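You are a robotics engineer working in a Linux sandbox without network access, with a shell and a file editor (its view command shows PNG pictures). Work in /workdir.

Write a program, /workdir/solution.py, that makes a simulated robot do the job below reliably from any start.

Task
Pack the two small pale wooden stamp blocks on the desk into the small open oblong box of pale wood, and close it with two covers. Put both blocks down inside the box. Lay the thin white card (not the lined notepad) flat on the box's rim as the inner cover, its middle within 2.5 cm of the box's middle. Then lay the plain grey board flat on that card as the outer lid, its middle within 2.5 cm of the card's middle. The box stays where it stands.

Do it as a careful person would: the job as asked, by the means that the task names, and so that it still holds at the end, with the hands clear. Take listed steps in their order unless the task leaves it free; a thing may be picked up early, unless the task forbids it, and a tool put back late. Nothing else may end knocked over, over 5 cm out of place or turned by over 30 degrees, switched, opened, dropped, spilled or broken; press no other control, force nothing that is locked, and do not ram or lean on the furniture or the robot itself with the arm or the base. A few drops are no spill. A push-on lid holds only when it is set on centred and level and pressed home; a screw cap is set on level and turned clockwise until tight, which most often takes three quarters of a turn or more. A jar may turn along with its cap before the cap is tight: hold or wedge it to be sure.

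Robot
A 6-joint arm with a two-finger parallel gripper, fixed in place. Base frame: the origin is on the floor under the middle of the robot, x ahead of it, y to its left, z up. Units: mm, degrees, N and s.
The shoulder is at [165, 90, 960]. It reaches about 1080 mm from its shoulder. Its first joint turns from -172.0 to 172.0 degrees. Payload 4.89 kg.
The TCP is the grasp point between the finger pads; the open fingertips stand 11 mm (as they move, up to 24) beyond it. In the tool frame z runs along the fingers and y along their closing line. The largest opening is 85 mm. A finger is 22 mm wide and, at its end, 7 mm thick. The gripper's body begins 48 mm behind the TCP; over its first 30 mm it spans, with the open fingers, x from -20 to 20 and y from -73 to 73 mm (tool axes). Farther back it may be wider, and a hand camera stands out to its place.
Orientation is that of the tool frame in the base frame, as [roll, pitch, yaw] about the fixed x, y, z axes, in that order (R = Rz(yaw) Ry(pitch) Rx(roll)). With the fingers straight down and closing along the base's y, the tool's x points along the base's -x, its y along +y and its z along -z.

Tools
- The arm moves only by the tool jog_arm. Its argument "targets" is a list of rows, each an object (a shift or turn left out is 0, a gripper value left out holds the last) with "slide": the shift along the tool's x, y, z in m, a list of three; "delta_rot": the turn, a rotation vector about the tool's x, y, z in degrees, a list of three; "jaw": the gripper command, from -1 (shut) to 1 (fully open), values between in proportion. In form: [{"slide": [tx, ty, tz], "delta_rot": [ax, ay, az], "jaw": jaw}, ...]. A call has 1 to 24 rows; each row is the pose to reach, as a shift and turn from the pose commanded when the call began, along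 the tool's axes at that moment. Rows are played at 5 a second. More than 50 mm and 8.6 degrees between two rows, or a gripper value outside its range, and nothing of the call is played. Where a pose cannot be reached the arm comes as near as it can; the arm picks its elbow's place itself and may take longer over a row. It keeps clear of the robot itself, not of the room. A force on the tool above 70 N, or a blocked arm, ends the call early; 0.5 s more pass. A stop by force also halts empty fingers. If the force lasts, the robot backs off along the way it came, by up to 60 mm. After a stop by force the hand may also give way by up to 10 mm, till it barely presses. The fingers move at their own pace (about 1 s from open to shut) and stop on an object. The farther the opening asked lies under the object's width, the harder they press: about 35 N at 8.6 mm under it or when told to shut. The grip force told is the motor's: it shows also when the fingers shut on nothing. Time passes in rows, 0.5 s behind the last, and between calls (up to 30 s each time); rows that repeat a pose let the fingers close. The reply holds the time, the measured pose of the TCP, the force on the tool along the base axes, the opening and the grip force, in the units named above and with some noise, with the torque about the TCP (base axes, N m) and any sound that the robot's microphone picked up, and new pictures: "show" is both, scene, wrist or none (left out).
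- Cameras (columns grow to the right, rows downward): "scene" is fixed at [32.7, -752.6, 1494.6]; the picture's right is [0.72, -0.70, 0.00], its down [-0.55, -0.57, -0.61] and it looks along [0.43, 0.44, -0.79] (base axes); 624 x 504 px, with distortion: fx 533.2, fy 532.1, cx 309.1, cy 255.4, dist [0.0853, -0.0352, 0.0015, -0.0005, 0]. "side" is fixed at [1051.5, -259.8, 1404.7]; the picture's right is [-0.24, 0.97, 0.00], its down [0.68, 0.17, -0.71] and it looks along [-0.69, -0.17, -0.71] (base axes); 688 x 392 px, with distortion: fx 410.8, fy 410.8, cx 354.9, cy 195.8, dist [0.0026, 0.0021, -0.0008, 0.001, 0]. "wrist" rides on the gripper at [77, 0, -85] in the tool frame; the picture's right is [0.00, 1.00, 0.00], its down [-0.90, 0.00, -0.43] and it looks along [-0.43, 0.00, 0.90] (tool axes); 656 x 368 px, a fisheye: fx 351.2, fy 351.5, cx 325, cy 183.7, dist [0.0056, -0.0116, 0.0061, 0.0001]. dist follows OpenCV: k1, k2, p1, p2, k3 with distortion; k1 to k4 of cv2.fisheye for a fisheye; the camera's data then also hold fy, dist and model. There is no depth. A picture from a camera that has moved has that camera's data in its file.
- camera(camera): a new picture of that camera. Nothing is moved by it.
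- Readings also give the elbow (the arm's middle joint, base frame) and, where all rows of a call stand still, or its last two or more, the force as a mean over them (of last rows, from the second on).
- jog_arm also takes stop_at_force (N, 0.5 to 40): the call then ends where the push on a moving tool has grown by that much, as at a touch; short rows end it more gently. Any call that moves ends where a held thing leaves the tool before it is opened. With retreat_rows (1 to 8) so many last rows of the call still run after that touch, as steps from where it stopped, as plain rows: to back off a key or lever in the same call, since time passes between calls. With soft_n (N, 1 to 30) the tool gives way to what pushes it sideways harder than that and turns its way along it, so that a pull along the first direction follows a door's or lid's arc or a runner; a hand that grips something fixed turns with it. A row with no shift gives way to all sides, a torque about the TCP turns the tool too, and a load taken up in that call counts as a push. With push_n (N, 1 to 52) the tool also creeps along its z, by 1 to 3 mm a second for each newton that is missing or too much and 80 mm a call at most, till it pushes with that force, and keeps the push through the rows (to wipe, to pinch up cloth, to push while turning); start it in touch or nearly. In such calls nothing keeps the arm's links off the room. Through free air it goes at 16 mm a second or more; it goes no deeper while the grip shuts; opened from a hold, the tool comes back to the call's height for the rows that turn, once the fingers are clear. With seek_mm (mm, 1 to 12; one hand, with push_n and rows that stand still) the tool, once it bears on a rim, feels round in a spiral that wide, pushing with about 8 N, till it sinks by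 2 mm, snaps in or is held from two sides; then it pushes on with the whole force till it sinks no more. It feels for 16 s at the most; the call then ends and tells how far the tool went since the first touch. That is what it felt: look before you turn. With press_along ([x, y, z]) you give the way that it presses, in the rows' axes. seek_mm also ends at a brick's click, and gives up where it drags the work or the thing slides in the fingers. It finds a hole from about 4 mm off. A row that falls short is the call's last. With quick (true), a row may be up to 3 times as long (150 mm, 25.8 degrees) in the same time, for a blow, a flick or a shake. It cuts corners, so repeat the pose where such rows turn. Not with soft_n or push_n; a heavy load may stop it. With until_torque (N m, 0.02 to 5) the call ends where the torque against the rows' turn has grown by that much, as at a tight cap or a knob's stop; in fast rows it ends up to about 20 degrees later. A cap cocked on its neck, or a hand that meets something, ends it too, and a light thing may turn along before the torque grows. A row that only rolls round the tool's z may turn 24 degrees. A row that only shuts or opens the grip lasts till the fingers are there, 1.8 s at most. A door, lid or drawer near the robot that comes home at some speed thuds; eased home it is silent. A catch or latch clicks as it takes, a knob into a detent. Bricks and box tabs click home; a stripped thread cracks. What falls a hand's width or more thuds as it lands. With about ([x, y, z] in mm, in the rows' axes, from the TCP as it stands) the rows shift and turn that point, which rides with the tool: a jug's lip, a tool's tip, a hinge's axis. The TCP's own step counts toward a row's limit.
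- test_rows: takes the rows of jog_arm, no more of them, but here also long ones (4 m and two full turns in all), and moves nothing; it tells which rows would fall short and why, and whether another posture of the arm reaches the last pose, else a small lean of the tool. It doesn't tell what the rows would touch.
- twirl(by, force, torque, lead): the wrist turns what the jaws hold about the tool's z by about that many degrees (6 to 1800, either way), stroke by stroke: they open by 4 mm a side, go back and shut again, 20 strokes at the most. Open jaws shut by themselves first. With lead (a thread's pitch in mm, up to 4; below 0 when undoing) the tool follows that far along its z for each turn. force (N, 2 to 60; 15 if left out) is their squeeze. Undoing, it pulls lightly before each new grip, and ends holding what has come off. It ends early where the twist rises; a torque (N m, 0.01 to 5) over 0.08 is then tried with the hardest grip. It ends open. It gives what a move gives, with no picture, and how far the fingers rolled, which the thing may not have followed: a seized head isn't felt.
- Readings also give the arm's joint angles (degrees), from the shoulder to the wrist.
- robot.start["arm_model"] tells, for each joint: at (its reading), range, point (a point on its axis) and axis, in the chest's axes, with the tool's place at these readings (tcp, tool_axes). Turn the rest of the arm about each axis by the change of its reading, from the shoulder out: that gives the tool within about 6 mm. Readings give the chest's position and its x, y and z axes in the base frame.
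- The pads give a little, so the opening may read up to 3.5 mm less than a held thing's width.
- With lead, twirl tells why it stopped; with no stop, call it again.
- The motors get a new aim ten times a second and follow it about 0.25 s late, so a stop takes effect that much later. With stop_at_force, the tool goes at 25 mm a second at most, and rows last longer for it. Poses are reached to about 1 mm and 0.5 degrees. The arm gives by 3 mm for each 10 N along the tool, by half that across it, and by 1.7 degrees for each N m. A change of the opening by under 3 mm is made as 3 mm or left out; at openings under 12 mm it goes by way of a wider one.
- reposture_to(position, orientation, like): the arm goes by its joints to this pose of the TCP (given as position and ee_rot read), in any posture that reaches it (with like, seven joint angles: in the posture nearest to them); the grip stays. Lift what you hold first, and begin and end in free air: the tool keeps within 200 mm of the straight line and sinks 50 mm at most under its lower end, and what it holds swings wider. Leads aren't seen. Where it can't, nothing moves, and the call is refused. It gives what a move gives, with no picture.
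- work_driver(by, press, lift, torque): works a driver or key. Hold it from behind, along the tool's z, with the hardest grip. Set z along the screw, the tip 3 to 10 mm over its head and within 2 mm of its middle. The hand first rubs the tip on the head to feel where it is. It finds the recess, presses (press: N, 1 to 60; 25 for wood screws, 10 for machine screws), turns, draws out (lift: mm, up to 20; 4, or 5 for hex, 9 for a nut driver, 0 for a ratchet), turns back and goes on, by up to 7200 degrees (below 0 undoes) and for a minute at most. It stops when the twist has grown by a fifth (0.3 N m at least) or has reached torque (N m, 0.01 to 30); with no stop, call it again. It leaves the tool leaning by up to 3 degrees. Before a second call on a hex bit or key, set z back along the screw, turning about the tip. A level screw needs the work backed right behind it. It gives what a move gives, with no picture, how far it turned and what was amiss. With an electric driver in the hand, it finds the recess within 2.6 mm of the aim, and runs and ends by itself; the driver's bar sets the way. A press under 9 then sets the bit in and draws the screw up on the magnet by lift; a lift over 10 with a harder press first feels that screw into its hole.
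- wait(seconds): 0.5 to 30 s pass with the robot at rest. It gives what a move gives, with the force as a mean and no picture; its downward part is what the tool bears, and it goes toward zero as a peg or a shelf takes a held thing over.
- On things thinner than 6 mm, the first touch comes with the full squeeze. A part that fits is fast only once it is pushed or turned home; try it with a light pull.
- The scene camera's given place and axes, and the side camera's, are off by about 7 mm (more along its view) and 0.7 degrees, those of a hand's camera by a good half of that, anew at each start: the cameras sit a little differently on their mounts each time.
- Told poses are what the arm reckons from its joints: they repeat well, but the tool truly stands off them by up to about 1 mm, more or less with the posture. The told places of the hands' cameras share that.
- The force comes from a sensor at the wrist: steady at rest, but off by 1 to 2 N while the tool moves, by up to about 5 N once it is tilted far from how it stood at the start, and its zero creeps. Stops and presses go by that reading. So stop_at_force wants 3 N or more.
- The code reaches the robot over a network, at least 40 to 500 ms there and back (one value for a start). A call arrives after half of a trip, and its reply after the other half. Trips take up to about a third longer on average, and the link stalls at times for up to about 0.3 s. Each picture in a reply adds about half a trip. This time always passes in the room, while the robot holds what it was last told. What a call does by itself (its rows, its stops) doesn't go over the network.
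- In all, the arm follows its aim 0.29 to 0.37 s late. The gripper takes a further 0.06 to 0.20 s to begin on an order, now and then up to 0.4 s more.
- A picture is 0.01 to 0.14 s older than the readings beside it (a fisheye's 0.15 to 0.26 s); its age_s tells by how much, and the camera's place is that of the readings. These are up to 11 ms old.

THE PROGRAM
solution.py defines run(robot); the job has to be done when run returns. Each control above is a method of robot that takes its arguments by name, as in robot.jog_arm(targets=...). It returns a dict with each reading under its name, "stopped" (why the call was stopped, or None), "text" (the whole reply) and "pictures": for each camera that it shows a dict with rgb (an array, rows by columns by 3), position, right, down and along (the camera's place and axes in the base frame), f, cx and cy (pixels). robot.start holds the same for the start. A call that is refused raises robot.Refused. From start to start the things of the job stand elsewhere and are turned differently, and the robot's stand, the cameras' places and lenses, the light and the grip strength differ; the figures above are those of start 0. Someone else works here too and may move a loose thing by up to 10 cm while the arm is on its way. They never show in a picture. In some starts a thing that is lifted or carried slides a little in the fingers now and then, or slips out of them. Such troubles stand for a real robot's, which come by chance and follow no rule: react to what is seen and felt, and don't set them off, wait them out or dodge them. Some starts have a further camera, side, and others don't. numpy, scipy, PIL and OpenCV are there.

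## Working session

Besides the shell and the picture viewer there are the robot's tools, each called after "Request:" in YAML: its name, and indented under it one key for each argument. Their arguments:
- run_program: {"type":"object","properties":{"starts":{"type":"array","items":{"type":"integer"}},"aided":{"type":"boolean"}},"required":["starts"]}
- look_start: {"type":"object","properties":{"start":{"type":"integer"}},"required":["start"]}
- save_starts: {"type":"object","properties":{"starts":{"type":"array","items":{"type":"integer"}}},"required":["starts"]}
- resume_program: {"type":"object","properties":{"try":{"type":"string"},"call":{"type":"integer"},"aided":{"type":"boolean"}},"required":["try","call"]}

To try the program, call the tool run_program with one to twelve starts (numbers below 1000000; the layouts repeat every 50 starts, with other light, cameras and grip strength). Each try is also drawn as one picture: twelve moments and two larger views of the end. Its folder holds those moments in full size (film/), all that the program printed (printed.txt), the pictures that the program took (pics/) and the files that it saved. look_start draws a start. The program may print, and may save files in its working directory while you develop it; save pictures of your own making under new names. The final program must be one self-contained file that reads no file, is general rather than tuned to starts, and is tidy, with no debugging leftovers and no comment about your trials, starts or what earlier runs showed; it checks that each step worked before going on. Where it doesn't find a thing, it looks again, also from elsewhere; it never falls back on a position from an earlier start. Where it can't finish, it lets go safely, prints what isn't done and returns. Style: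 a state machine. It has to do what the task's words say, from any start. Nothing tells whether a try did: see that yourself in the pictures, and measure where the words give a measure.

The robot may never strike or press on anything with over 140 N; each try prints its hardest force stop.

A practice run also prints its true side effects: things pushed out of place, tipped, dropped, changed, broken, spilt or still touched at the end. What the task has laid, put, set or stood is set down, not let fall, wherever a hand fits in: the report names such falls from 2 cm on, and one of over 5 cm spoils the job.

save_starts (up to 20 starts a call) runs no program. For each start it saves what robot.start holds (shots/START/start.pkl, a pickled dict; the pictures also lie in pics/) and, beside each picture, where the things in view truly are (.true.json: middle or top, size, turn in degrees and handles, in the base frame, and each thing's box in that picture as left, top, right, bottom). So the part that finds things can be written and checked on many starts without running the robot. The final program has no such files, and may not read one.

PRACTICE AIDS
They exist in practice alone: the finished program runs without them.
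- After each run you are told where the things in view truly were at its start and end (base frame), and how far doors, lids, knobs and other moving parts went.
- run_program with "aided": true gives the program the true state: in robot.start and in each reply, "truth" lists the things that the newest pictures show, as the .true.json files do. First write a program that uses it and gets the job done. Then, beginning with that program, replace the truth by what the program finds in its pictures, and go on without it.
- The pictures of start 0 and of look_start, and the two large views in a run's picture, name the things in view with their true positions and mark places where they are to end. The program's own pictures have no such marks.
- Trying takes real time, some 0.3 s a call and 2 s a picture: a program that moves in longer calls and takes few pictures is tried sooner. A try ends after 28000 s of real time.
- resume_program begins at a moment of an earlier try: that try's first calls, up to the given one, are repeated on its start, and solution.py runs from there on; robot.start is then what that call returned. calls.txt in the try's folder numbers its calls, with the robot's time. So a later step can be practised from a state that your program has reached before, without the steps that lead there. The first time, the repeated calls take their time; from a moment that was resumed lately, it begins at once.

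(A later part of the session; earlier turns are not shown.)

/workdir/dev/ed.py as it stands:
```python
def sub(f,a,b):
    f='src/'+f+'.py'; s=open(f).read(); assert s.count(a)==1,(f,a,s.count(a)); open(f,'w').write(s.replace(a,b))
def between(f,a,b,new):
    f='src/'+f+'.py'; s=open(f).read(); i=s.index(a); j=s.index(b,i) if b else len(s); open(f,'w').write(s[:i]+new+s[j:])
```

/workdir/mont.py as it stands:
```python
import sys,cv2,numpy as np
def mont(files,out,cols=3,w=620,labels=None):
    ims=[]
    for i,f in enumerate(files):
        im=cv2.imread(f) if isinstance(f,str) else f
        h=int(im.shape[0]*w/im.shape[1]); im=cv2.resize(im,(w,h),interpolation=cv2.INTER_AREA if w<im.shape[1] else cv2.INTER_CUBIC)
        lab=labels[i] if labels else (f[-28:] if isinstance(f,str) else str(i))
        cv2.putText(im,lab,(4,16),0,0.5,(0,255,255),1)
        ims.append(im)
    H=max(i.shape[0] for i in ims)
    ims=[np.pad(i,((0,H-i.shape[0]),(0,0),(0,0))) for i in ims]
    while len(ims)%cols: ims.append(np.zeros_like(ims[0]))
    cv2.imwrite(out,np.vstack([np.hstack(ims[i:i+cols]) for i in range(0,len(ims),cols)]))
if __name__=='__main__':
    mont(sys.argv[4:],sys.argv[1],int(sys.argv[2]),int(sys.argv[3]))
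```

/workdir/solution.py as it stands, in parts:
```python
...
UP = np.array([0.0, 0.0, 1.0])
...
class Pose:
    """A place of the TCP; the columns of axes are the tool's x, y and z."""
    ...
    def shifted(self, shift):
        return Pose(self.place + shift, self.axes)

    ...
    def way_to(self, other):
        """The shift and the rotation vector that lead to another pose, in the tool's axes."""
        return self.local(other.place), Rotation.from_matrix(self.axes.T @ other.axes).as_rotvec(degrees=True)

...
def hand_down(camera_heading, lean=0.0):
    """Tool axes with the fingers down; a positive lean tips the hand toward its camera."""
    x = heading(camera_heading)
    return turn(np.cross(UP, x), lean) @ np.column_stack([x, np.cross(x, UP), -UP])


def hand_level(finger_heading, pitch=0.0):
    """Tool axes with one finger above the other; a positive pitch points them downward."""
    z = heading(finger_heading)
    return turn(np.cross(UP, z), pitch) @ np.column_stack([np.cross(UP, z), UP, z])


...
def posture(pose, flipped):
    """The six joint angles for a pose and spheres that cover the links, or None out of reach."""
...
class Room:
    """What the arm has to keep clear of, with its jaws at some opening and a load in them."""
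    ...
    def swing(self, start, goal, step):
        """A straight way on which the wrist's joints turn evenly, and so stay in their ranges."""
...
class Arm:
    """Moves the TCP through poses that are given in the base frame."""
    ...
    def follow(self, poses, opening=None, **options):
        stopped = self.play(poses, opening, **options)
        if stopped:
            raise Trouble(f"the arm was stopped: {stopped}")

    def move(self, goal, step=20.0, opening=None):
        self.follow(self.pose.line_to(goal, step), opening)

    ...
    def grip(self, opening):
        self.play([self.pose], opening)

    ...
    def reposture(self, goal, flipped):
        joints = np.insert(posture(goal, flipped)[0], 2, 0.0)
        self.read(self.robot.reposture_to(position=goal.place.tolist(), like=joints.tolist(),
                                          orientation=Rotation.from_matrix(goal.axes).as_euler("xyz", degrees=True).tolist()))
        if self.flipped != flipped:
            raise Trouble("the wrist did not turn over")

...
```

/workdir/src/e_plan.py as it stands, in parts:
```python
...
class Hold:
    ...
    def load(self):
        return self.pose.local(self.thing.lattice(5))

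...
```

Request:
run_program:
  starts: [2,6,9,13,15,18,21,22,26,39]
  aided: true

```text
start 2: the program ran to its end; ended at 345 s after 119 calls; force stops 0; side effects: none; picture: runs/009_start2/film.png
truly, at the start (base frame, mm): wooden stamp middle [565.0, -605.0, 746.0], turned 39.0 degrees; wooden box middle [731.0, -528.0, 760.0], turned 5.0 degrees; wooden stamp middle [481.0, -652.0, 746.0], turned 0.0 degrees; insert card middle [528.0, -510.0, 735.0], turned 0.0 degrees; cane desk top top [150.0, -745.0, 735.0], turned 0.0 degrees; cover board middle [393.0, -593.0, 737.0], turned 0.0 degrees; file folder middle [18.0, -594.0, 987.0], turned -3.0 degrees; file folder middle [2.0, -599.0, 984.0], turned -3.0 degrees; journal middle [-46.0, -609.0, 962.0], turned -3.0 degrees; planner middle [-72.0, -607.0, 959.0], turned -3.0 degrees; acrylic file sorter middle [-115.0, -585.0, 862.0], turned -3.0 degrees; file folder middle [-145.0, -588.0, 987.0], turned -3.0 degrees; acrylic file sorter drawer middle [-115.0, -590.0, 764.0], slid to 0.0 (shut 0.0, open 150.0); small box middle [-61.0, -666.0, 758.0], turned -2.0 degrees; spiral notebook middle [-175.0, -587.0, 973.0], turned -3.0 degrees; ring binder middle [-196.0, -586.0, 977.0], turned -3.0 degrees
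truly, at the end (base frame, mm): wooden stamp middle [693.0, -534.0, 751.0], turned -86.0 degrees; wooden box middle [731.0, -528.0, 760.0], turned 5.0 degrees; wooden stamp middle [752.0, -526.0, 751.0], turned -85.0 degrees; insert card middle [729.0, -522.0, 785.0], turned 5.0 degrees; cane desk top top [150.0, -745.0, 735.0], turned 0.0 degrees; cover board middle [728.0, -516.0, 788.0], turned 4.0 degrees; desk lamp shade middle [736.0, -644.0, 923.0], turned to -0.0 degrees (shut 0.0, open 50.0)
truly, parts that move: acrylic file sorter drawer slides from 0 (shut) to 150 (open) mm: 0 at the start, 0 to 0 on the way, 0 at the end; desk lamp shade turns from 0 (shut) to 50 (open) degrees: -0 at the start, -0 to -0 on the way, -0 at the end; keyboard delete key slides from 0 (shut) to 2 (open) mm: -0 at the start, -0 to -0 on the way, -0 at the end; keyboard zero key slides from 0 (shut) to 2 (open) mm: -0 at the start, -0 to -0 on the way, -0 at the end; keyboard nine key slides from 0 (shut) to 2 (open) mm: -0 at the start, -0 to -0 on the way, -0 at the end; keyboard eight key slides from 0 (shut) to 2 (open) mm: -0 at the start, -0 to -0 on the way, -0 at the end; desk lamp button slides from 0 (shut) to 2 (open) mm: -0 at the start, -0 to -0 on the way, -0 at the end; keyboard dash key slides from 0 (shut) to 2 (open) mm: -0 at the start, -0 to -0 on the way, -0 at the end
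Done.
MD CB TS TS PS CB MR CB TS PS CB SC SC TC LC CC SC SC TC LC CC | t 345 calls 119 pics 29 real 891

start 6: the program ran to its end; ended at 492 s after 152 calls; force stops 0; side effects: stamp block tipped; picture: runs/009_start6/film.png
truly, at the start (base frame, mm): wooden stamp middle [480.0, -542.0, 746.0], turned -5.0 degrees; wooden box middle [841.0, -527.0, 760.0], turned 5.0 degrees; wooden stamp middle [282.0, -644.0, 746.0], turned -97.0 degrees; insert card middle [659.0, -512.0, 735.0], turned 0.0 degrees; cane desk top top [150.0, -745.0, 735.0], turned 0.0 degrees; cover board middle [161.0, -517.0, 737.0], turned 0.0 degrees; file folder middle [18.0, -594.0, 987.0], turned -3.0 degrees; file folder middle [2.0, -599.0, 984.0], turned -3.0 degrees; spiral notebook middle [-14.0, -603.0, 977.0], turned -3.0 degrees; journal middle [-46.0, -609.0, 962.0], turned -3.0 degrees; planner middle [-72.0, -607.0, 959.0], turned -3.0 degrees; book middle [-120.0, -620.0, 944.0], turned -3.0 degrees; file folder middle [-145.0, -588.0, 987.0], turned -3.0 degrees; padded envelope middle [-160.0, -588.0, 984.0], turned -3.0 degrees; acrylic file sorter middle [-115.0, -585.0, 862.0], turned -3.0 degrees; spiral notebook middle [-175.0, -587.0, 973.0], turned -3.0 degrees
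truly, at the end (base frame, mm): wooden stamp middle [803.0, -529.0, 751.0], turned 94.0 degrees; wooden box middle [841.0, -527.0, 760.0], turned 5.0 degrees; wooden stamp middle [315.0, -541.0, 752.0], turned -104.0 degrees; insert card middle [659.0, -512.0, 735.0], turned 0.0 degrees; cane desk top top [150.0, -745.0, 735.0], turned 0.0 degrees; cover board middle [161.0, -517.0, 737.0], turned 0.0 degrees; desk lamp shade middle [736.0, -644.0, 923.0], turned to -0.0 degrees (shut 0.0, open 50.0)
truly, parts that move: desk lamp shade turns from 0 (shut) to 50 (open) degrees: -0 at the start, -0 to -0 on the way, -0 at the end; keyboard delete key slides from 0 (shut) to 2 (open) mm: -0 at the start, -0 to -0 on the way, -0 at the end; keyboard zero key slides from 0 (shut) to 2 (open) mm: -0 at the start, -0 to -0 on the way, -0 at the end; keyboard dash key slides from 0 (shut) to 2 (open) mm: -0 at the start, -0 to -0 on the way, -0 at the end; desk lamp button slides from 0 (shut) to 2 (open) mm: -0 at the start, -0 to -0 on the way, -0 at the end; keyboard nine key slides from 0 (shut) to 2 (open) mm: -0 at the start, -0 to -0 on the way, -0 at the end; keyboard enter key slides from 0 (shut) to 2 (open) mm: -0 at the start, -0 to -0 on the way, -0 at the end; keyboard p key slides from 0 (shut) to 2 (open) mm: -0 at the start, -0 to -0 on the way, -0 at the end
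PUT_STAMP: the arm was stopped: stopped in row 9: the held thing left the tool; the commanded pose is now the measured one
TAKE_STAMP: the hand cannot get at a stamp
TAKE_STAMP: there is no place from which to see the stamp
TAKE_STAMP: the hand cannot get at a stamp
TAKE_STAMP: the hand cannot get at a stamp
TAKE_STAMP: there is no place from which to see the stamp
TAKE_STAMP: there is no place from which to see the stamp
TAKE_STAMP: the hand cannot get at a stamp
Not done: second stamp in the box, card on the box, board on the card.
MD CB TS PS CB MR CB TS PS R S CB TS R S CB TS R S CB TS R S CB TS R S CB TS R S CB TS R S CB TS R S | t 492 calls 152 pics 58 real 1213

start 9: the program ran to its end; ended at 361 s after 134 calls; force stops 0; side effects: none; picture: runs/009_start9/film.png
truly, at the start (base frame, mm): wooden stamp middle [326.0, -631.0, 746.0], turned 175.0 degrees; wooden box middle [558.0, -606.0, 760.0], turned 5.0 degrees; wooden stamp middle [312.0, -476.0, 746.0], turned -110.0 degrees; insert card middle [517.0, -464.0, 735.0], turned 0.0 degrees; cane desk top top [100.0, -745.0, 735.0], turned 0.0 degrees; cover board middle [141.0, -524.0, 737.0], turned 0.0 degrees; file folder middle [-32.0, -594.0, 987.0], turned -3.0 degrees; file folder middle [-48.0, -599.0, 984.0], turned -3.0 degrees; spiral notebook middle [-64.0, -603.0, 977.0], turned -3.0 degrees; sketchbook middle [-80.0, -609.0, 962.0], turned -3.0 degrees; planner middle [-122.0, -607.0, 959.0], turned -3.0 degrees; keyboard delete key middle [226.0, -889.0, 754.0], slid to -0.0 (shut 0.0, open 2.0); desk mat middle [240.0, -885.0, 736.0], turned -1.0 degrees; keyboard zero key middle [181.0, -890.0, 754.0], slid to -0.0 (shut 0.0, open 2.0); keyboard nine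 key middle [157.0, -890.0, 754.0], slid to -0.0 (shut 0.0, open 2.0); keyboard dash key middle [227.0, -910.0, 754.0], slid to -0.0 (shut 0.0, open 2.0)
truly, at the end (base frame, mm): wooden stamp middle [598.0, -603.0, 751.0], turned -84.0 degrees; wooden box middle [558.0, -606.0, 760.0], turned 5.0 degrees; wooden stamp middle [539.0, -606.0, 751.0], turned 95.0 degrees; insert card middle [558.0, -600.0, 785.0], turned 5.0 degrees; cane desk top top [100.0, -745.0, 735.0], turned 0.0 degrees; cover board middle [558.0, -595.0, 788.0], turned 5.0 degrees; desk lamp shade middle [686.0, -644.0, 923.0], turned to -0.0 degrees (shut 0.0, open 50.0)
truly, parts that move: keyboard delete key slides from 0 (shut) to 2 (open) mm: -0 at the start, -0 to -0 on the way, -0 at the end; keyboard zero key slides from 0 (shut) to 2 (open) mm: -0 at the start, -0 to -0 on the way, -0 at the end; keyboard nine key slides from 0 (shut) to 2 (open) mm: -0 at the start, -0 to -0 on the way, -0 at the end; keyboard dash key slides from 0 (shut) to 2 (open) mm: -0 at the start, -0 to -0 on the way, -0 at the end; desk lamp shade turns from 0 (shut) to 50 (open) degrees: -0 at the start, -0 to -0 on the way, -0 at the end; desk lamp button slides from 0 (shut) to 2 (open) mm: -0 at the start, -0 to -0 on the way, -0 at the end; keyboard p key slides from 0 (shut) to 2 (open) mm: -0 at the start, -0 to -0 on the way, -0 at the end; keyboard enter key slides from 0 (shut) to 2 (open) mm: -0 at the start, -0 to -0 on the way, -0 at the end
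Done.
MD CB TS PS CB MR CB TS PS CB SC SC TC LC CC SC SC SC SC TC LC CC | t 361 calls 134 pics 31 real 943

start 13: the program ran to its end; ended at 368 s after 131 calls; force stops 0; side effects: none; picture: runs/009_start13/film.png
truly, at the start (base frame, mm): wooden stamp middle [648.0, -590.0, 746.0], turned -134.0 degrees; wooden box middle [775.0, -551.0, 760.0], turned 5.0 degrees; wooden stamp middle [507.0, -560.0, 746.0], turned 156.0 degrees; insert card middle [326.0, -673.0, 735.0], turned 0.0 degrees; cane desk top top [100.0, -795.0, 735.0], turned 0.0 degrees; cover board middle [249.0, -541.0, 737.0], turned 0.0 degrees; file folder middle [-32.0, -644.0, 987.0], turned -3.0 degrees; planner middle [-122.0, -657.0, 959.0], turned -3.0 degrees; file folder middle [-195.0, -638.0, 987.0], turned -3.0 degrees; acrylic file sorter middle [-165.0, -635.0, 862.0], turned -3.0 degrees; spiral notebook middle [-225.0, -637.0, 973.0], turned -3.0 degrees
truly, at the end (base frame, mm): wooden stamp middle [794.0, -550.0, 751.0], turned -85.0 degrees; wooden box middle [775.0, -551.0, 760.0], turned 5.0 degrees; wooden stamp middle [736.0, -555.0, 751.0], turned 94.0 degrees; insert card middle [775.0, -544.0, 785.0], turned 5.0 degrees; cane desk top top [100.0, -795.0, 735.0], turned 0.0 degrees; cover board middle [775.0, -540.0, 788.0], turned 5.0 degrees; desk lamp shade middle [686.0, -694.0, 923.0], turned to -0.0 degrees (shut 0.0, open 50.0)
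truly, parts that move: desk lamp shade turns from 0 (shut) to 50 (open) degrees: -0 at the start, -0 to -0 on the way, -0 at the end; desk lamp button slides from 0 (shut) to 2 (open) mm: -0 at the start, -0 to -0 on the way, -0 at the end; keyboard delete key slides from 0 (shut) to 2 (open) mm: -0 at the start, -0 to -0 on the way, -0 at the end; keyboard dash key slides from 0 (shut) to 2 (open) mm: -0 at the start, -0 to -0 on the way, -0 at the end; keyboard zero key slides from 0 (shut) to 2 (open) mm: -0 at the start, -0 to -0 on the way, -0 at the end; keyboard nine key slides from 0 (shut) to 2 (open) mm: -0 at the start, -0 to -0 on the way, -0 at the end; keyboard p key slides from 0 (shut) to 2 (open) mm: -0 at the start, -0 to -0 on the way, -0 at the end; keyboard enter key slides from 0 (shut) to 2 (open) mm: -0 at the start, -0 to -0 on the way, -0 at the end
Done.
MD CB TS PS CB MR CB TS PS CB SC SC SC SC TC LC CC SC SC TC LC CC | t 368 calls 131 pics 31 real 992

start 15: the program ran to its end; ended at 433 s after 146 calls; force stops 0; side effects: none; picture: runs/009_start15/film.png
truly, at the start (base frame, mm): wooden stamp middle [564.0, -612.0, 746.0], turned -174.0 degrees; wooden box middle [699.0, -523.0, 760.0], turned 5.0 degrees; wooden stamp middle [389.0, -603.0, 746.0], turned 132.0 degrees; insert card middle [408.0, -451.0, 735.0], turned 0.0 degrees; cane desk top top [50.0, -745.0, 735.0], turned 0.0 degrees; cover board middle [139.0, -496.0, 737.0], turned 0.0 degrees; file folder middle [-82.0, -594.0, 987.0], turned -3.0 degrees; file folder middle [-98.0, -599.0, 984.0], turned -3.0 degrees; desk lamp shade middle [636.0, -644.0, 923.0], turned to -0.0 degrees (shut 0.0, open 50.0); spiral notebook middle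 [-114.0, -603.0, 977.0], turned -3.0 degrees; sketchbook middle [-130.0, -609.0, 962.0], turned -3.0 degrees; journal middle [-146.0, -609.0, 962.0], turned -3.0 degrees
truly, at the end (base frame, mm): wooden stamp middle [627.0, -599.0, 746.0], turned -177.0 degrees; wooden box middle [699.0, -523.0, 760.0], turned 5.0 degrees; wooden stamp middle [661.0, -528.0, 751.0], turned 94.0 degrees; insert card middle [408.0, -451.0, 735.0], turned 0.0 degrees; cane desk top top [50.0, -745.0, 735.0], turned 0.0 degrees; cover board middle [139.0, -496.0, 737.0], turned 0.0 degrees; desk lamp shade middle [636.0, -644.0, 923.0], turned to -0.0 degrees (shut 0.0, open 50.0)
truly, parts that move: desk lamp shade turns from 0 (shut) to 50 (open) degrees: -0 at the start, -0 to -0 on the way, -0 at the end; desk lamp button slides from 0 (shut) to 2 (open) mm: -0 at the start, -0 to -0 on the way, -0 at the end; keyboard delete key slides from 0 (shut) to 2 (open) mm: -0 at the start, -0 to -0 on the way, -0 at the end; keyboard zero key slides from 0 (shut) to 2 (open) mm: -0 at the start, -0 to -0 on the way, -0 at the end; keyboard dash key slides from 0 (shut) to 2 (open) mm: -0 at the start, -0 to -0 on the way, -0 at the end; keyboard nine key slides from 0 (shut) to 2 (open) mm: -0 at the start, -0 to -0 on the way, -0 at the end; keyboard p key slides from 0 (shut) to 2 (open) mm: -0 at the start, -0 to -0 on the way, -0 at the end; keyboard eight key slides from 0 (shut) to 2 (open) mm: -0 at the start, -0 to -0 on the way, -0 at the end
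TAKE_STAMP: the hand cannot get at a stamp
TAKE_STAMP: the hand cannot get at a stamp
TAKE_STAMP: the hand cannot get at a stamp
TAKE_STAMP: the hand cannot get at a stamp
TAKE_STAMP: the hand cannot get at a stamp
TAKE_STAMP: the hand cannot get at a stamp
TAKE_STAMP: the hand cannot get at a stamp
Not done: second stamp in the box, card on the box, board on the card.
MD CB TS PS CB MR CB TS TS R S CB TS R S CB TS R S CB TS R S CB TS R S CB TS R S CB TS R S CB | t 433 calls 146 pics 57 real 1093

start 18: the program ran to its end; ended at 341 s after 116 calls; force stops 0; side effects: none; picture: runs/009_start18/film.png
truly, at the start (base frame, mm): wooden stamp middle [558.0, -846.0, 746.0], turned 90.0 degrees; wooden box middle [610.0, -527.0, 760.0], turned 5.0 degrees; wooden stamp middle [357.0, -656.0, 746.0], turned -130.0 degrees; insert card middle [414.0, -469.0, 735.0], turned 0.0 degrees; cane desk top top [100.0, -745.0, 735.0], turned 0.0 degrees; cover board middle [274.0, -533.0, 737.0], turned 0.0 degrees; desk lamp shade middle [686.0, -644.0, 923.0], turned to -0.0 degrees (shut 0.0, open 50.0)
truly, at the end (base frame, mm): wooden stamp middle [648.0, -526.0, 751.0], turned 96.0 degrees; wooden box middle [610.0, -527.0, 760.0], turned 5.0 degrees; wooden stamp middle [589.0, -528.0, 751.0], turned -85.0 degrees; insert card middle [611.0, -521.0, 785.0], turned 5.0 degrees; cane desk top top [100.0, -745.0, 735.0], turned 0.0 degrees; cover board middle [612.0, -514.0, 788.0], turned 5.0 degrees; desk lamp shade middle [686.0, -644.0, 923.0], turned to -0.0 degrees (shut 0.0, open 50.0)
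truly, parts that move: desk lamp shade turns from 0 (shut) to 50 (open) degrees: -0 at the start, -0 to -0 on the way, -0 at the end; desk lamp button slides from 0 (shut) to 2 (open) mm: -0 at the start, -0 to -0 on the way, -0 at the end; keyboard delete key slides from 0 (shut) to 2 (open) mm: -0 at the start, -0 to -0 on the way, -0 at the end; keyboard dash key slides from 0 (shut) to 2 (open) mm: -0 at the start, -0 to -0 on the way, -0 at the end; keyboard zero key slides from 0 (shut) to 2 (open) mm: -0 at the start, -0 to -0 on the way, -0 at the end; keyboard enter key slides from 0 (shut) to 2 (open) mm: -0 at the start, -0 to -0 on the way, -0 at the end; keyboard p key slides from 0 (shut) to 2 (open) mm: -0 at the start, -0 to -0 on the way, -0 at the end; keyboard l key slides from 0 (shut) to 2 (open) mm: -0 at the start, -0 to -0 on the way, -0 at the end
Done.
MD CB TS PS CB MR CB TS PS CB SC SC TC LC CC SC SC TC LC CC | t 341 calls 116 pics 27 real 929

start 21: the program ran to its end; ended at 391 s after 153 calls; force stops 0; side effects: none; picture: runs/009_start21/film.png
truly, at the start (base frame, mm): wooden stamp middle [298.0, -707.0, 746.0], turned -54.0 degrees; wooden box middle [521.0, -643.0, 760.0], turned 5.0 degrees; wooden stamp middle [336.0, -645.0, 746.0], turned -8.0 degrees; insert card middle [457.0, -520.0, 735.0], turned 0.0 degrees; cane desk top top [50.0, -795.0, 735.0], turned 0.0 degrees; cover board middle [52.0, -568.0, 737.0], turned 0.0 degrees
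truly, at the end (base frame, mm): wooden stamp middle [559.0, -637.0, 751.0], turned -84.0 degrees; wooden box middle [522.0, -643.0, 760.0], turned 5.0 degrees; wooden stamp middle [501.0, -645.0, 751.0], turned 95.0 degrees; insert card middle [520.0, -637.0, 785.0], turned 5.0 degrees; cane desk top top [50.0, -795.0, 735.0], turned 0.0 degrees; cover board middle [521.0, -632.0, 788.0], turned 5.0 degrees; desk lamp shade middle [636.0, -694.0, 923.0], turned to -0.0 degrees (shut 0.0, open 50.0)
truly, parts that move: desk lamp shade turns from 0 (shut) to 50 (open) degrees: -0 at the start, -0 to -0 on the way, -0 at the end; desk lamp button slides from 0 (shut) to 2 (open) mm: -0 at the start, -0 to -0 on the way, -0 at the end; keyboard delete key slides from 0 (shut) to 2 (open) mm: -0 at the start, -0 to -0 on the way, -0 at the end; keyboard zero key slides from 0 (shut) to 2 (open) mm: -0 at the start, -0 to -0 on the way, -0 at the end; keyboard dash key slides from 0 (shut) to 2 (open) mm: -0 at the start, -0 to -0 on the way, -0 at the end; keyboard enter key slides from 0 (shut) to 2 (open) mm: -0 at the start, -0 to -0 on the way, -0 at the end; keyboard p key slides from 0 (shut) to 2 (open) mm: -0 at the start, -0 to -0 on the way, -0 at the end; keyboard nine key slides from 0 (shut) to 2 (open) mm: -0 at the start, -0 to -0 on the way, -0 at the end
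TAKE_STAMP: the fingers did not close on the stamp
Done.
MD CB TS PS CB MR CB TS R S CB TS PS CB SC SC TC LC CC SC SC SC SC TC LC CC | t 391 calls 153 pics 38 real 1043

start 22: the program ran to its end; ended at 278 s after 103 calls; force stops 0; side effects: none; picture: runs/009_start22/film.png
truly, at the start (base frame, mm): wooden stamp middle [557.0, -811.0, 746.0], turned -125.0 degrees; wooden box middle [561.0, -571.0, 760.0], turned 5.0 degrees; wooden stamp middle [413.0, -430.0, 746.0], turned 52.0 degrees; insert card middle [523.0, -428.0, 735.0], turned 0.0 degrees; cane desk top top [100.0, -695.0, 735.0], turned 0.0 degrees; cover board middle [162.0, -490.0, 737.0], turned 0.0 degrees; file folder middle [-32.0, -544.0, 987.0], turned -3.0 degrees; file folder middle [-48.0, -549.0, 984.0], turned -3.0 degrees; spiral notebook middle [-64.0, -553.0, 977.0], turned -3.0 degrees; sketchbook middle [-80.0, -559.0, 962.0], turned -3.0 degrees; journal middle [-96.0, -559.0, 962.0], turned -3.0 degrees; planner middle [-122.0, -557.0, 959.0], turned -3.0 degrees; book middle [-146.0, -571.0, 942.0], turned -3.0 degrees; acrylic file sorter middle [-165.0, -535.0, 862.0], turned -3.0 degrees; file folder middle [-195.0, -538.0, 987.0], turned -3.0 degrees; small box middle [-111.0, -616.0, 758.0], turned -2.0 degrees
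truly, at the end (base frame, mm): wooden stamp middle [599.0, -565.0, 751.0], turned 96.0 degrees; wooden box middle [561.0, -571.0, 760.0], turned 5.0 degrees; wooden stamp middle [541.0, -571.0, 751.0], turned -85.0 degrees; insert card middle [456.0, -390.0, 735.0], turned 0.0 degrees; cane desk top top [100.0, -695.0, 735.0], turned 0.0 degrees; cover board middle [162.0, -490.0, 737.0], turned 0.0 degrees
truly, parts that move: desk lamp shade turns from 0 (shut) to 50 (open) degrees: -0 at the start, -0 to -0 on the way, -0 at the end; desk lamp button slides from 0 (shut) to 2 (open) mm: -0 at the start, -0 to -0 on the way, -0 at the end; keyboard delete key slides from 0 (shut) to 2 (open) mm: -0 at the start, -0 to -0 on the way, -0 at the end; keyboard zero key slides from 0 (shut) to 2 (open) mm: -0 at the start, -0 to -0 on the way, -0 at the end; keyboard nine key slides from 0 (shut) to 2 (open) mm: -0 at the start, -0 to -0 on the way, -0 at the end; keyboard dash key slides from 0 (shut) to 2 (open) mm: -0 at the start, -0 to -0 on the way, -0 at the end; keyboard eight key slides from 0 (shut) to 2 (open) mm: -0 at the start, -0 to -0 on the way, -0 at the end; keyboard p key slides from 0 (shut) to 2 (open) mm: -0 at the start, -0 to -0 on the way, -0 at the end
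TAKE_COVER: the arm fell short of a pose
SURVEY: there is no free way for the arm
RECOVER: the arm fell short of a pose
RECOVER: the arm fell short of a pose
RECOVER: the arm fell short of a pose
RECOVER: the arm fell short of a pose
RECOVER: the arm fell short of a pose
RECOVER: the arm fell short of a pose
RECOVER: the arm fell short of a pose
The hand could not be parked: the arm fell short of a pose
Not done: card on the box, board on the card.
MD CB TS PS TS PS CB MR CB TS PS CB SC SC TC R S R R R R R R R | t 278 calls 103 pics 23 real 853

start 26: the program ran to its end; ended at 346 s after 132 calls; force stops 0; side effects: none; picture: runs/009_start26/film.png
truly, at the start (base frame, mm): wooden stamp middle [381.0, -655.0, 746.0], turned -44.0 degrees; wooden box middle [700.0, -505.0, 760.0], turned 5.0 degrees; wooden stamp middle [424.0, -446.0, 746.0], turned 54.0 degrees; insert card middle [522.0, -550.0, 735.0], turned 0.0 degrees; cane desk top top [150.0, -745.0, 735.0], turned 0.0 degrees; cover board middle [126.0, -561.0, 737.0], turned 0.0 degrees
truly, at the end (base frame, mm): wooden stamp middle [739.0, -501.0, 751.0], turned -84.0 degrees; wooden box middle [700.0, -505.0, 760.0], turned 5.0 degrees; wooden stamp middle [681.0, -507.0, 751.0], turned 95.0 degrees; insert card middle [700.0, -499.0, 785.0], turned 5.0 degrees; cane desk top top [150.0, -745.0, 735.0], turned 0.0 degrees; cover board middle [700.0, -494.0, 788.0], turned 6.0 degrees; desk lamp shade middle [736.0, -644.0, 923.0], turned to -0.0 degrees (shut 0.0, open 50.0)
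truly, parts that move: desk lamp shade turns from 0 (shut) to 50 (open) degrees: -0 at the start, -0 to -0 on the way, -0 at the end; keyboard delete key slides from 0 (shut) to 2 (open) mm: -0 at the start, -0 to -0 on the way, -0 at the end; keyboard zero key slides from 0 (shut) to 2 (open) mm: -0 at the start, -0 to -0 on the way, -0 at the end; keyboard nine key slides from 0 (shut) to 2 (open) mm: -0 at the start, -0 to -0 on the way, -0 at the end; keyboard dash key slides from 0 (shut) to 2 (open) mm: -0 at the start, -0 to -0 on the way, -0 at the end; keyboard eight key slides from 0 (shut) to 2 (open) mm: -0 at the start, -0 to -0 on the way, -0 at the end; keyboard p key slides from 0 (shut) to 2 (open) mm: -0 at the start, -0 to -0 on the way, -0 at the end; desk lamp button slides from 0 (shut) to 2 (open) mm: -0 at the start, -0 to -0 on the way, -0 at the end
Done.
MD CB TS PS CB MR CB TS PS CB SC SC TC LC CC SC SC SC SC TC LC CC | t 346 calls 132 pics 31 real 927

start 39: the program ran to its end; ended at 351 s after 133 calls; force stops 0; side effects: none; picture: runs/009_start39/film.png
truly, at the start (base frame, mm): wooden stamp middle [533.0, -602.0, 746.0], turned -84.0 degrees; wooden box middle [642.0, -512.0, 760.0], turned 5.0 degrees; wooden stamp middle [474.0, -621.0, 746.0], turned -95.0 degrees; insert card middle [356.0, -598.0, 735.0], turned 0.0 degrees; cane desk top top [100.0, -745.0, 735.0], turned 0.0 degrees; cover board middle [82.0, -491.0, 737.0], turned 0.0 degrees; file folder middle [-48.0, -599.0, 984.0], turned -3.0 degrees; spiral notebook middle [-64.0, -603.0, 977.0], turned -3.0 degrees; file folder middle [-32.0, -594.0, 987.0], turned -3.0 degrees; sketchbook middle [-80.0, -609.0, 962.0], turned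 -3.0 degrees; journal middle [-96.0, -609.0, 962.0], turned -3.0 degrees; planner middle [-122.0, -607.0, 959.0], turned -3.0 degrees; book middle [-146.0, -621.0, 942.0], turned -3.0 degrees; book middle [-170.0, -620.0, 944.0], turned -3.0 degrees; file folder middle [-195.0, -588.0, 987.0], turned -3.0 degrees; padded envelope middle [-210.0, -588.0, 984.0], turned -3.0 degrees
truly, at the end (base frame, mm): wooden stamp middle [621.0, -513.0, 751.0], turned -85.0 degrees; wooden box middle [642.0, -512.0, 760.0], turned 5.0 degrees; wooden stamp middle [680.0, -508.0, 751.0], turned -84.0 degrees; insert card middle [641.0, -506.0, 785.0], turned 5.0 degrees; cane desk top top [100.0, -745.0, 735.0], turned 0.0 degrees; cover board middle [640.0, -501.0, 788.0], turned 5.0 degrees; desk lamp shade middle [686.0, -644.0, 923.0], turned to -0.0 degrees (shut 0.0, open 50.0)
truly, parts that move: desk lamp shade turns from 0 (shut) to 50 (open) degrees: -0 at the start, -0 to -0 on the way, -0 at the end; desk lamp button slides from 0 (shut) to 2 (open) mm: -0 at the start, -0 to -0 on the way, -0 at the end; keyboard delete key slides from 0 (shut) to 2 (open) mm: -0 at the start, -0 to -0 on the way, -0 at the end; keyboard dash key slides from 0 (shut) to 2 (open) mm: -0 at the start, -0 to -0 on the way, -0 at the end; keyboard enter key slides from 0 (shut) to 2 (open) mm: -0 at the start, -0 to -0 on the way, -0 at the end; keyboard zero key slides from 0 (shut) to 2 (open) mm: -0 at the start, -0 to -0 on the way, -0 at the end; keyboard p key slides from 0 (shut) to 2 (open) mm: -0 at the start, -0 to -0 on the way, -0 at the end; keyboard nine key slides from 0 (shut) to 2 (open) mm: -0 at the start, -0 to -0 on the way, -0 at the end
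Done.
MD CB TS PS CB MR CB TS PS CB SC SC SC TC LC CC SC SC SC TC LC CC | t 351 calls 133 pics 31 real 908
```

```bash
cd /workdir
grep -H '^\*\*' runs/009_*/log.txt | cut -c10-200 | sed 's/.log.txt//; s/wooden //'; grep -H 'confirm.*False' runs/009_*/log.txt; echo; awk '/== take_cover/{c++} c==1' runs/009_start22/log.txt | head -24 | cut -c1-260; grep -c . v/r0.txt; grep -E 'FAIL|NO|FEW|ASIDE0 ASIDE' v/r0.txt | cut -c1-220
```

```text
start15:** MOVED stamp ([627.0, -599.0, 746.0], -177.0, 0) from ([564.0, -612.0, 746.0], -174.0, 0) take_stamp # 48
start18:** SLID insert card lay_cover # 83 [-0.  -4.   0.3] ([611.0, -521.0, 785.0], 5.0, 0)
start2:** SLID insert card lay_cover # 86 [-0.  -3.9  0.2] ([729.0, -522.0, 785.0], 5.0, 0)
start21:** SLID stamp put_stamp # 31 [1.  0.2 2.3] ([501.0, -642.0, 814.0], -85.0, 2)
start21:** MOVED stamp ([312.0, -590.0, 746.0], -7.0, 0) from ([336.0, -645.0, 746.0], -8.0, 0) take_stamp # 53
start21:** MOVED stamp ([299.0, -559.0, 746.0], 4.0, 0) from ([312.0, -590.0, 746.0], -7.0, 0) take_stamp # 54
start21:** SLID insert card lay_cover # 105 [-0.  -8.3  0.4] ([520.0, -637.0, 785.0], 5.0, 0)
start21:** SLID cover board lay_cover # 147 [ 0.1 -6.7 -0.5] ([521.0, -632.0, 788.0], 5.0, 0)
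start6:** SLID stamp put_stamp # 54 [ 16.8 -93.3  55.6] ([315.0, -541.0, 752.0], -104.0, 90)
start9:** SLID stamp put_stamp # 33 [-1.1 -0.   2.3] ([539.0, -608.0, 757.0], -85.0, 0)
start9:** SLID stamp take_stamp # 56 [-3.6  1.1  8.4] ([307.0, -491.0, 799.0], -109.0, 5)
start9:** SLID insert card lay_cover # 85 [ 0.1 -8.2  0.3] ([558.0, -600.0, 785.0], 5.0, 0)
start9:** MOVED cover board ([118.0, -620.0, 737.0], 0.0, 0) from ([141.0, -524.0, 737.0], 0.0, 0) slide_cover # 94
start9:** SLID cover board lay_cover # 128 [ 0.1 -6.1 -0.4] ([558.0, -595.0, 788.0], 5.0, 0)
runs/009_start9/log.txt:  confirm board False

== take_cover call 89 t 247.0
   #90 jog n10  t251 p[519.6, -231.6, 1000.1] F[-0.1, 0.0, 0.1] w85.1 q[-42, 4, 107, 111, 89, 48] 
   #91 rep n0  t257 p[520.1, -232.0, 999.6] F[-5.5, 6.0, 2.3] w85.1 q[-23, 8, 127, 46, -131, -90] 
   #92 jog n15  t261 p[443.8, -306.2, 914.8] F[-0.7, 1.6, -0.1] w85.1 q[-45, 22, 95, -43, -107, -48] 
   #93 camera
  recognise card card@(457,-389,735,y-0) s0.90 e(0.6 0.5 -0.4)
   #94 jog n16  t266 p[456.8, -293.3, 746.1] F[-4.9, 5.4, -0.4] w30.0 q[-27, 48, 122, 76, -151, -87] 
      | out of reach, approached as far as the arm can: row 14 (row 14: the arm would meet the robot's body; short by 10.0 mm and 3.0 degrees)
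!! Trouble('the arm fell short of a pose')
== recover call 94 t 266.3
   #95 jog n11 {'stop_at_force': 15.0} t269 p[456.3, -248.2, 746.2] F[-4.6, 5.3, 0.5] w30.0 q[-21, 48, 122, 75, -157, -86] 
== survey call 95 t 269.4
!! Trouble('there is no free way for the arm')
== recover call 95 t 269.4
   #96 jog n11 {'stop_at_force': 15.0} t271 p[456.5, -246.4, 746.0] F[-4.5, 5.3, 0.4] w30.0 q[-20, 48, 122, 75, -157, -86] 
      | out of reach, approached as far as the arm can: row 2 (row 2: the arm would meet the robot's body; short by 7.0 mm and 0.0 degrees)
!! Trouble('the arm fell short of a pose')
== recover call 96 t 270.6
   #97 jog n11 {'stop_at_force': 15.0} t272 p[456.6, -246.4, 746.0] F[-5.0, 5.2, 0.3] w30.0 q[-20, 48, 122, 75, -157, -86] 
      | out of reach, approached as far as the arm can: row 1 (row 1: the arm would meet the robot's body; short by 5.0 mm and 0.0 degrees)
!! Trouble('the arm fell short of a pose')
== recover call 97 t 271.7
   #98 jog n11 {'stop_at_force': 15.0} t273 p[456.5, -246.4, 746.0] F[-5.0, 5.3, 0.0] w30.0 q[-20, 48, 122, 75, -157, -86] 
      | out of reach, approached as far as the arm can: row 1 (row 1: the arm would meet the robot's body; short by 5.0 mm and 0.0 degrees)
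150
3 in0 sh0 FAIL the hand cannot get at a stamp 3s 150 -361 [('bo', 473, 93), ('ca', 313, 135), ('bo', 91, 143), ('st', 234, 28), ('st', 510, 163)]
5 ASIDE39 in0 sh0 in0 FAIL there is no way to slide the card to the edge 5s 150 -461 [('bo', 463, 128), ('ca', 196, 224), ('bo', 160, 64), ('st', 511, 230), ('st', 425, 28)]
11 in8 sh0 in0 FAIL there is no way to slide the card to the edge 3s 50 -361 [('bo', 467, 92), ('ca', 305, 134), ('bo', 156, 96), ('st', 462, 183), ('st', 138, 235)]
27 ASIDE39 in0 sh0 in0 FAIL there is no way to slide the card to the edge 7s 50 -461 [('bo', 452, 102), ('ca', 279, 214), ('bo', 84, 82), ('st', 509, 253), ('st', 300, 108)]
35 in0 sh0 in0 FAIL there is no way to slide the card to the edge 3s 50 -411 [('bo', 474, 74), ('ca', 334, 208), ('bo', -27, 61), ('st', 146, 185), ('st', 288, 105)]
39 FAIL the hand cannot get at a stamp 3s 150 -411 [('bo', 487, 106), ('ca', 252, 82), ('bo', 34, 127), ('st', 548, 212), ('st', 457, 214)]
42 in0 sh0 FAIL the hand cannot get at a stamp 4s 50 -461 [('bo', 473, 118), ('ca', 223, 123), ('bo', 75, 194), ('st', 390, 203), ('st', 546, 235)]
54 in0 sh0 in0 FAIL there is no way to slide the card to the edge 4s 50 -361 [('bo', 471, 94), ('ca', 494, 212), ('bo', 103, 161), ('st', 277, 219), ('st', 151, 33)]
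75 in0 sh0 in0 FAIL there is no way to slide the card to the edge 3s 100 -361 [('bo', 683, 108), ('ca', 495, 215), ('bo', 212, 56), ('st', 478, 33), ('st', 284, 182)]
79 in0 sh0 in0 FAIL there is no way to slide the card to the edge 3s 50 -461 [('bo', 471, 91), ('ca', 215, 154), ('bo', 2, 61), ('st', 126, 231), ('st', 226, 246)]
112 in14 sh0 in0 sl0/60/90 sl0/60/90 lay0/9/5 FAIL there is no way to slide the board to the edge 3s 50 -361 [('bo', 469, 144), ('ca', 286, 173), ('bo', -14, 178), ('st', 465, 256), ('st', 186, 216)]
116 in14 sh14 FAIL the hand cannot get at a stamp 3s 50 -361 [('bo', 576, 101), ('ca', 282, 141), ('bo', 59, 130), ('st', 181, 248), ('st', 535, 176)]
126 FAIL the hand cannot get at a stamp 2s 50 -361 [('bo', 475, 88), ('ca', 278, 61), ('bo', 107, 121), ('st', 556, 214), ('st', 224, 164)]
```

```bash
cd /workdir && ls runs/009_start22/film | tail -3; awk '/== put_stamp/{c++} c==2' runs/009_start6/log.txt | grep -vE 'jog n[0-9]+  t.* $' | head -18 | cut -c1-330; python3 - <<'E'
import cv2,glob,pickle,numpy as np,sys
from mont import mont
V=pickle.load(open('runs/009_start6/views.pkl','rb'))
S=[v for v in V if v['state']=='survey'][:4]
f=sorted(glob.glob('runs/009_start22/film/*'))
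mont([f[-3], 'shots/22/pics/000_scene.png' if glob.glob('shots/22/pics/000_scene.png') else glob.glob('shots/22/**/*scene.png',recursive=True)[0],np.ascontiguousarray(S[0]['picture']['rgb'][...,::-1]),np.ascontiguousarray(S[2]['picture']['rgb'][...,::-1])],'v/a.png',2,600)
E
```

```text
09_215s.png
10_242s.png
11_278s.png
== put_stamp call 53 t 165.2
   #54 jog n24  t168 p[408.6, -540.5, 831.2] F[0.3, -0.9, 0.7] w0.0 q[-65, 30, 109, 156, 99, 27] stopped in row 9: the held thing left the tool; the commande
** SLID wooden stamp put_stamp # 54 [ 16.8 -93.3  55.6] ([315.0, -541.0, 752.0], -104.0, 90)
!! Trouble('the arm was stopped: stopped in row 9: the held thing left the tool; the commanded pose is now the measured one')
== recover call 54 t 167.9
   #56 jog n11 {'stop_at_force': 15.0} t172 p[408.8, -540.5, 881.3] F[0.6, 0.5, 0.0] w0.0 q[-65, 25, 107, 149, 99, 27] 
== survey call 56 t 172.4
   #59 camera
   #61 camera
   #63 camera
   #65 camera
  things box@(842,-526,734,y5) s0.89 e(0.8 1.2 -0.0) board@(162,-516,734,y-90) s0.94 e(0.7 0.9 -0.1) card@(659,-511,734,y0) s0.91 e(-0.0 0.8 0.0) stamp@(152,-900,734,y3) s0.77 e(-163.3 -358.7 -73.0) stamp@(804,-527,739,y95) s1.00 e(1.2 1.5 1.0)
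== check_box call 65 t 188.3
   #67 camera
  recognise box box@(840,-526,734,y5) s0.91 e(-0.6 0.9 -0.0)
  packed stamp@(803,-528,739,y95) s1.00 e(-0.1 1.2 1.0)
== take_stamp call 67 t 205.5
   #69 camera
```

View /workdir/v/a.png

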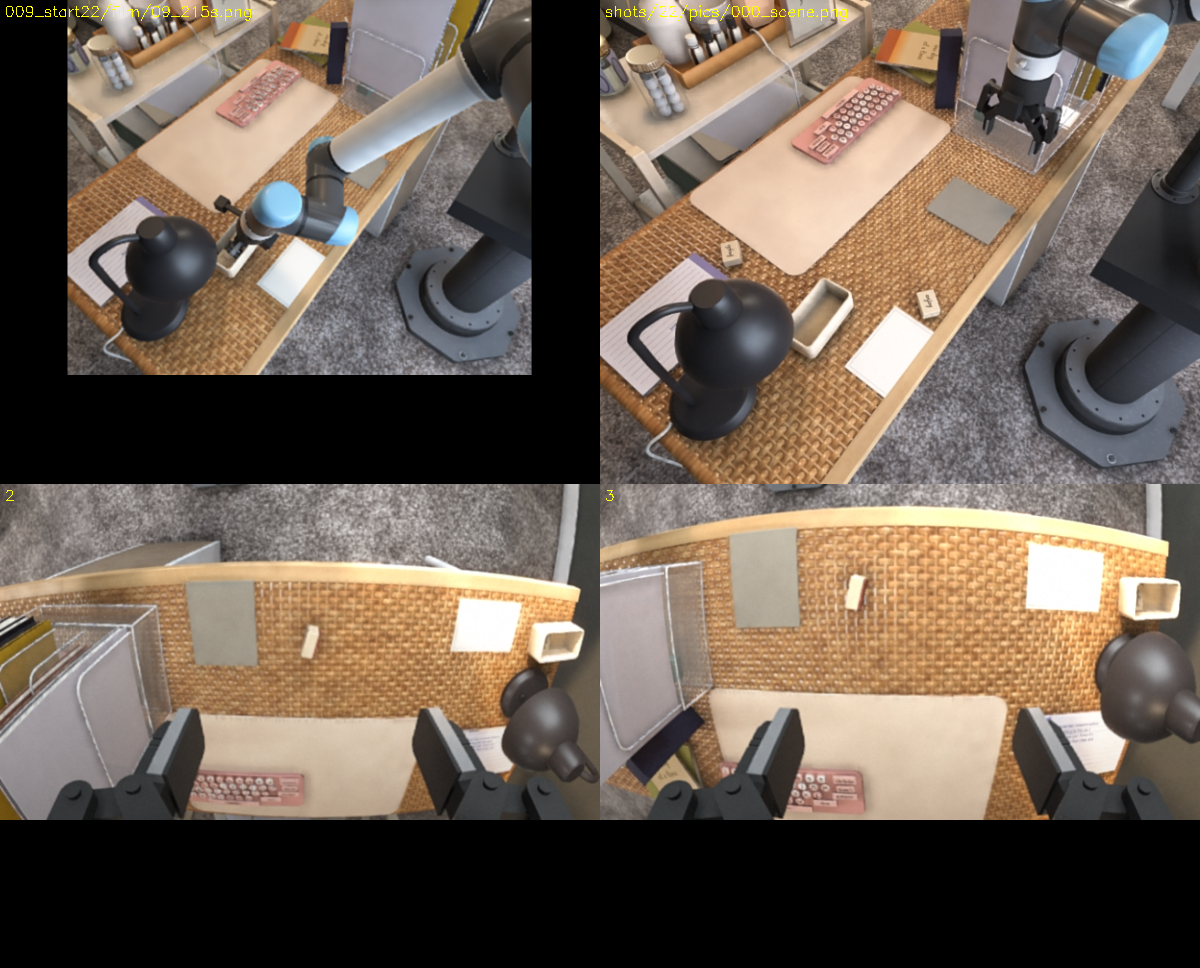

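```bash
cd /workdir && cat dev/e2.py | head -30; grep -h -m3 -i 'short' runs/00[2-5]*/printed.txt | cut -c1-400 | head -4
```

```text
def run(robot):
    a=Arm(robot); log=[]
    def pic(tag,c='wrist'):
        d=robot.camera(camera=c); log.append((tag,d)); return d
    def touch(tag,d,f=4):
        robot.wait(seconds=0.5)
        a.go(a.p+np.array(d,float),step=4,stop_at_force=f); a.say(tag)
        a.take(robot.wait(seconds=0.5)); a.say('  rest')
    a.go([440,-440,800],DOWN,jaw=0,hold=2); a.go([440,-440,770],DOWN,hold=1); a.say('above')
    touch('desk',[0,0,-20]); a.go([440,-440,770],DOWN)
    a.go([440,-380,770],DOWN); touch('trim',[0,0,-20]); a.go([440,-380,770],DOWN)
    a.go([440,-335,770],DOWN); a.go([440,-335,750],DOWN); touch('front',[0,-40,0]); a.go([440,-335,750],DOWN);a.go([440,-335,790],DOWN)
    a.go([580,-455,790],DOWN,jaw=60,hold=2); a.go([580,-455,765],DOWN,hold=1); pic('c0')
    touch('card',[0,0,-20])
    a.go(a.p+[0,20,0],step=4,push_n=5); a.say('drag');pic('c1')
    a.go(a.p+[0,15,0],step=4,push_n=5); a.say('drag');pic('c2')
    a.go(a.p+[0,0,40],DOWN); a.go([580,-420,880],DOWN,jaw=85,hold=2); d=pic('c3'); print([t for t in d['truth'] if 'card' in t['name']])
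    pic('c3','side')
    # which level poses are reachable
    for flip in (0,1):
      for x in (300,400,500,600):
        for head in (-30,-45,-60,-75,-90,-110):
          z=np.array([np.cos(np.radians(head)),np.sin(np.radians(head)),0]); y=np.array([0,0,1. if flip else -1.]); R=np.stack([np.cross(y,z),y,z],1)
          p=np.array([x,-360,736.])
          r=robot.test_rows(targets=[{'slide':list(a.R.T@(p-a.p)/1000),'delta_rot':list(Rot.from_matrix(a.R.T@R).as_rotvec(degrees=True))}])
          print(flip,x,head,r['text'].replace('\n',' | '))
    print(r)
    pickle.dump(log,open('log.pkl','wb'))
0 300 -30 would fall short: row 1 (row 1: the arm would meet the robot's body; short by 141.0 mm and 70.0 degrees; no clear posture reaches the last pose from here; it does with the tool turned by [-8.0, -13.0, 0.0] degrees about the base axes)
0 300 -45 would fall short: row 1 (row 1: the arm would meet the robot's body; short by 119.0 mm and 56.0 degrees; no clear posture reaches the last pose from here; it does with the tool turned by [-11.0, -11.0, 0.0] degrees about the base axes)
0 300 -60 would fall short: row 1 (row 1: the arm would meet the robot's body; short by 90.0 mm and 39.0 degrees; no clear posture reaches the last pose from here; it does with the tool turned by [-13.0, -7.0, 0.0] degrees about the base axes)
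```

```bash
cd /workdir && cat > dev/x1.py <<'E'

def run(robot):
    arm=Arm(robot); hub=np.array([520,-230,1000.])
    arm.move(arm.pose.shifted((1165-arm.pose.place[2])*UP),40); arm.move(Pose(np.array([450,-300,1165.]),arm.pose.axes),40)
    arm.follow(Room([],85).swing(arm.pose,Pose(hub,hand_down(90)),40)); arm.reposture(Pose(hub,hand_level(-65)),True)
    arm.move(Pose(np.array([480,-290,800.]),hand_level(-78)))
    L=open('log.txt','w')
    def ok(x,y,z,h,p=0):
        P=Pose(np.array([x,y,z],float),hand_level(h,p)); s,r=arm.pose.way_to(P)
        t=robot.test_rows(targets=[{'slide':(s/1000).tolist(),'delta_rot':r.tolist()}])['text']
        return 'fall short' not in t,P
    def bis(f,a,b,n=6):
        if not f(a)[0]: return 'bad'
        if f(b)[0]: return 'all'
        for _ in range(n):
            m=(a+b)/2
            if f(m)[0]: a=m
            else: b=m
        P=f(a)[1]; j,l=posture(P,True); return round(a,1),j.round(1).tolist(),l[-2,:3].round().tolist(),l[7,:3].round().tolist()
    for o in (85,30):
        arm.grip(o)
        for x,y,z,p in ((457,-292,737,0),(400,-292,737,0),(600,-292,737,0),(457,-392,737,0),(457,-292,825,0),(750,-330,787,0),(750,-330,787,9)):
            print(o,'head',x,y,z,p,bis(lambda h:ok(x,y,z,h,p),-70,-125),file=L,flush=True)
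    for y in (-292,-342,-392,-440):
        for h in (-80,-90,-100,-110):
            print('x',y,h,bis(lambda x:ok(x,y,737,h),{-80:470,-90:400,-100:340,-110:280}[h],100),file=L,flush=True)
E
cat src/[a-z]_*.py dev/x1.py > solution.py
```

```text
(no output)
```

Request:
run_program:
  starts: [22,21]
  aided: true

```text
start 22: the program ran to its end; ended at 67 s after 269 calls; force stops 0; side effects: none; picture: runs/010_start22/film.png
truly, at the start (base frame, mm): wooden stamp middle [557.0, -811.0, 746.0], turned -125.0 degrees; wooden box middle [561.0, -571.0, 760.0], turned 5.0 degrees; wooden stamp middle [413.0, -430.0, 746.0], turned 52.0 degrees; insert card middle [523.0, -428.0, 735.0], turned 0.0 degrees; cane desk top top [100.0, -695.0, 735.0], turned 0.0 degrees; cover board middle [162.0, -490.0, 737.0], turned 0.0 degrees; file folder middle [-32.0, -544.0, 987.0], turned -3.0 degrees; file folder middle [-48.0, -549.0, 984.0], turned -3.0 degrees; spiral notebook middle [-64.0, -553.0, 977.0], turned -3.0 degrees; sketchbook middle [-80.0, -559.0, 962.0], turned -3.0 degrees; journal middle [-96.0, -559.0, 962.0], turned -3.0 degrees; planner middle [-122.0, -557.0, 959.0], turned -3.0 degrees; book middle [-146.0, -571.0, 942.0], turned -3.0 degrees; acrylic file sorter middle [-165.0, -535.0, 862.0], turned -3.0 degrees; file folder middle [-195.0, -538.0, 987.0], turned -3.0 degrees; small box middle [-111.0, -616.0, 758.0], turned -2.0 degrees
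truly, at the end (base frame, mm): wooden stamp middle [557.0, -811.0, 746.0], turned -125.0 degrees; wooden box middle [561.0, -571.0, 760.0], turned 5.0 degrees; wooden stamp middle [413.0, -430.0, 746.0], turned 52.0 degrees; insert card middle [523.0, -428.0, 735.0], turned 0.0 degrees; cane desk top top [100.0, -695.0, 735.0], turned 0.0 degrees; cover board middle [162.0, -490.0, 737.0], turned 0.0 degrees; desk lamp shade middle [686.0, -594.0, 923.0], turned to -0.0 degrees (shut 0.0, open 50.0); desk lamp button middle [736.0, -611.0, 767.0], slid to -0.0 (shut 0.0, open 2.0); desk lamp middle [765.0, -620.0, 885.0], turned -108.0 degrees
truly, parts that move: desk lamp shade turns from 0 (shut) to 50 (open) degrees: -0 at the start, -0 to -0 on the way, -0 at the end; desk lamp button slides from 0 (shut) to 2 (open) mm: -0 at the start, -0 to -0 on the way, -0 at the end

start 21: the program ran to its end; ended at 36 s after 269 calls; force stops 0; side effects: none; picture: runs/010_start21/film.png
truly, at the start (base frame, mm): wooden stamp middle [298.0, -707.0, 746.0], turned -54.0 degrees; wooden box middle [521.0, -643.0, 760.0], turned 5.0 degrees; wooden stamp middle [336.0, -645.0, 746.0], turned -8.0 degrees; insert card middle [457.0, -520.0, 735.0], turned 0.0 degrees; cane desk top top [50.0, -795.0, 735.0], turned 0.0 degrees; cover board middle [52.0, -568.0, 737.0], turned 0.0 degrees
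truly, at the end (base frame, mm): wooden stamp middle [298.0, -707.0, 746.0], turned -54.0 degrees; wooden box middle [521.0, -643.0, 760.0], turned 5.0 degrees; wooden stamp middle [336.0, -645.0, 746.0], turned -8.0 degrees; insert card middle [457.0, -520.0, 735.0], turned 0.0 degrees; cane desk top top [50.0, -795.0, 735.0], turned 0.0 degrees; cover board middle [52.0, -568.0, 737.0], turned 0.0 degrees
```

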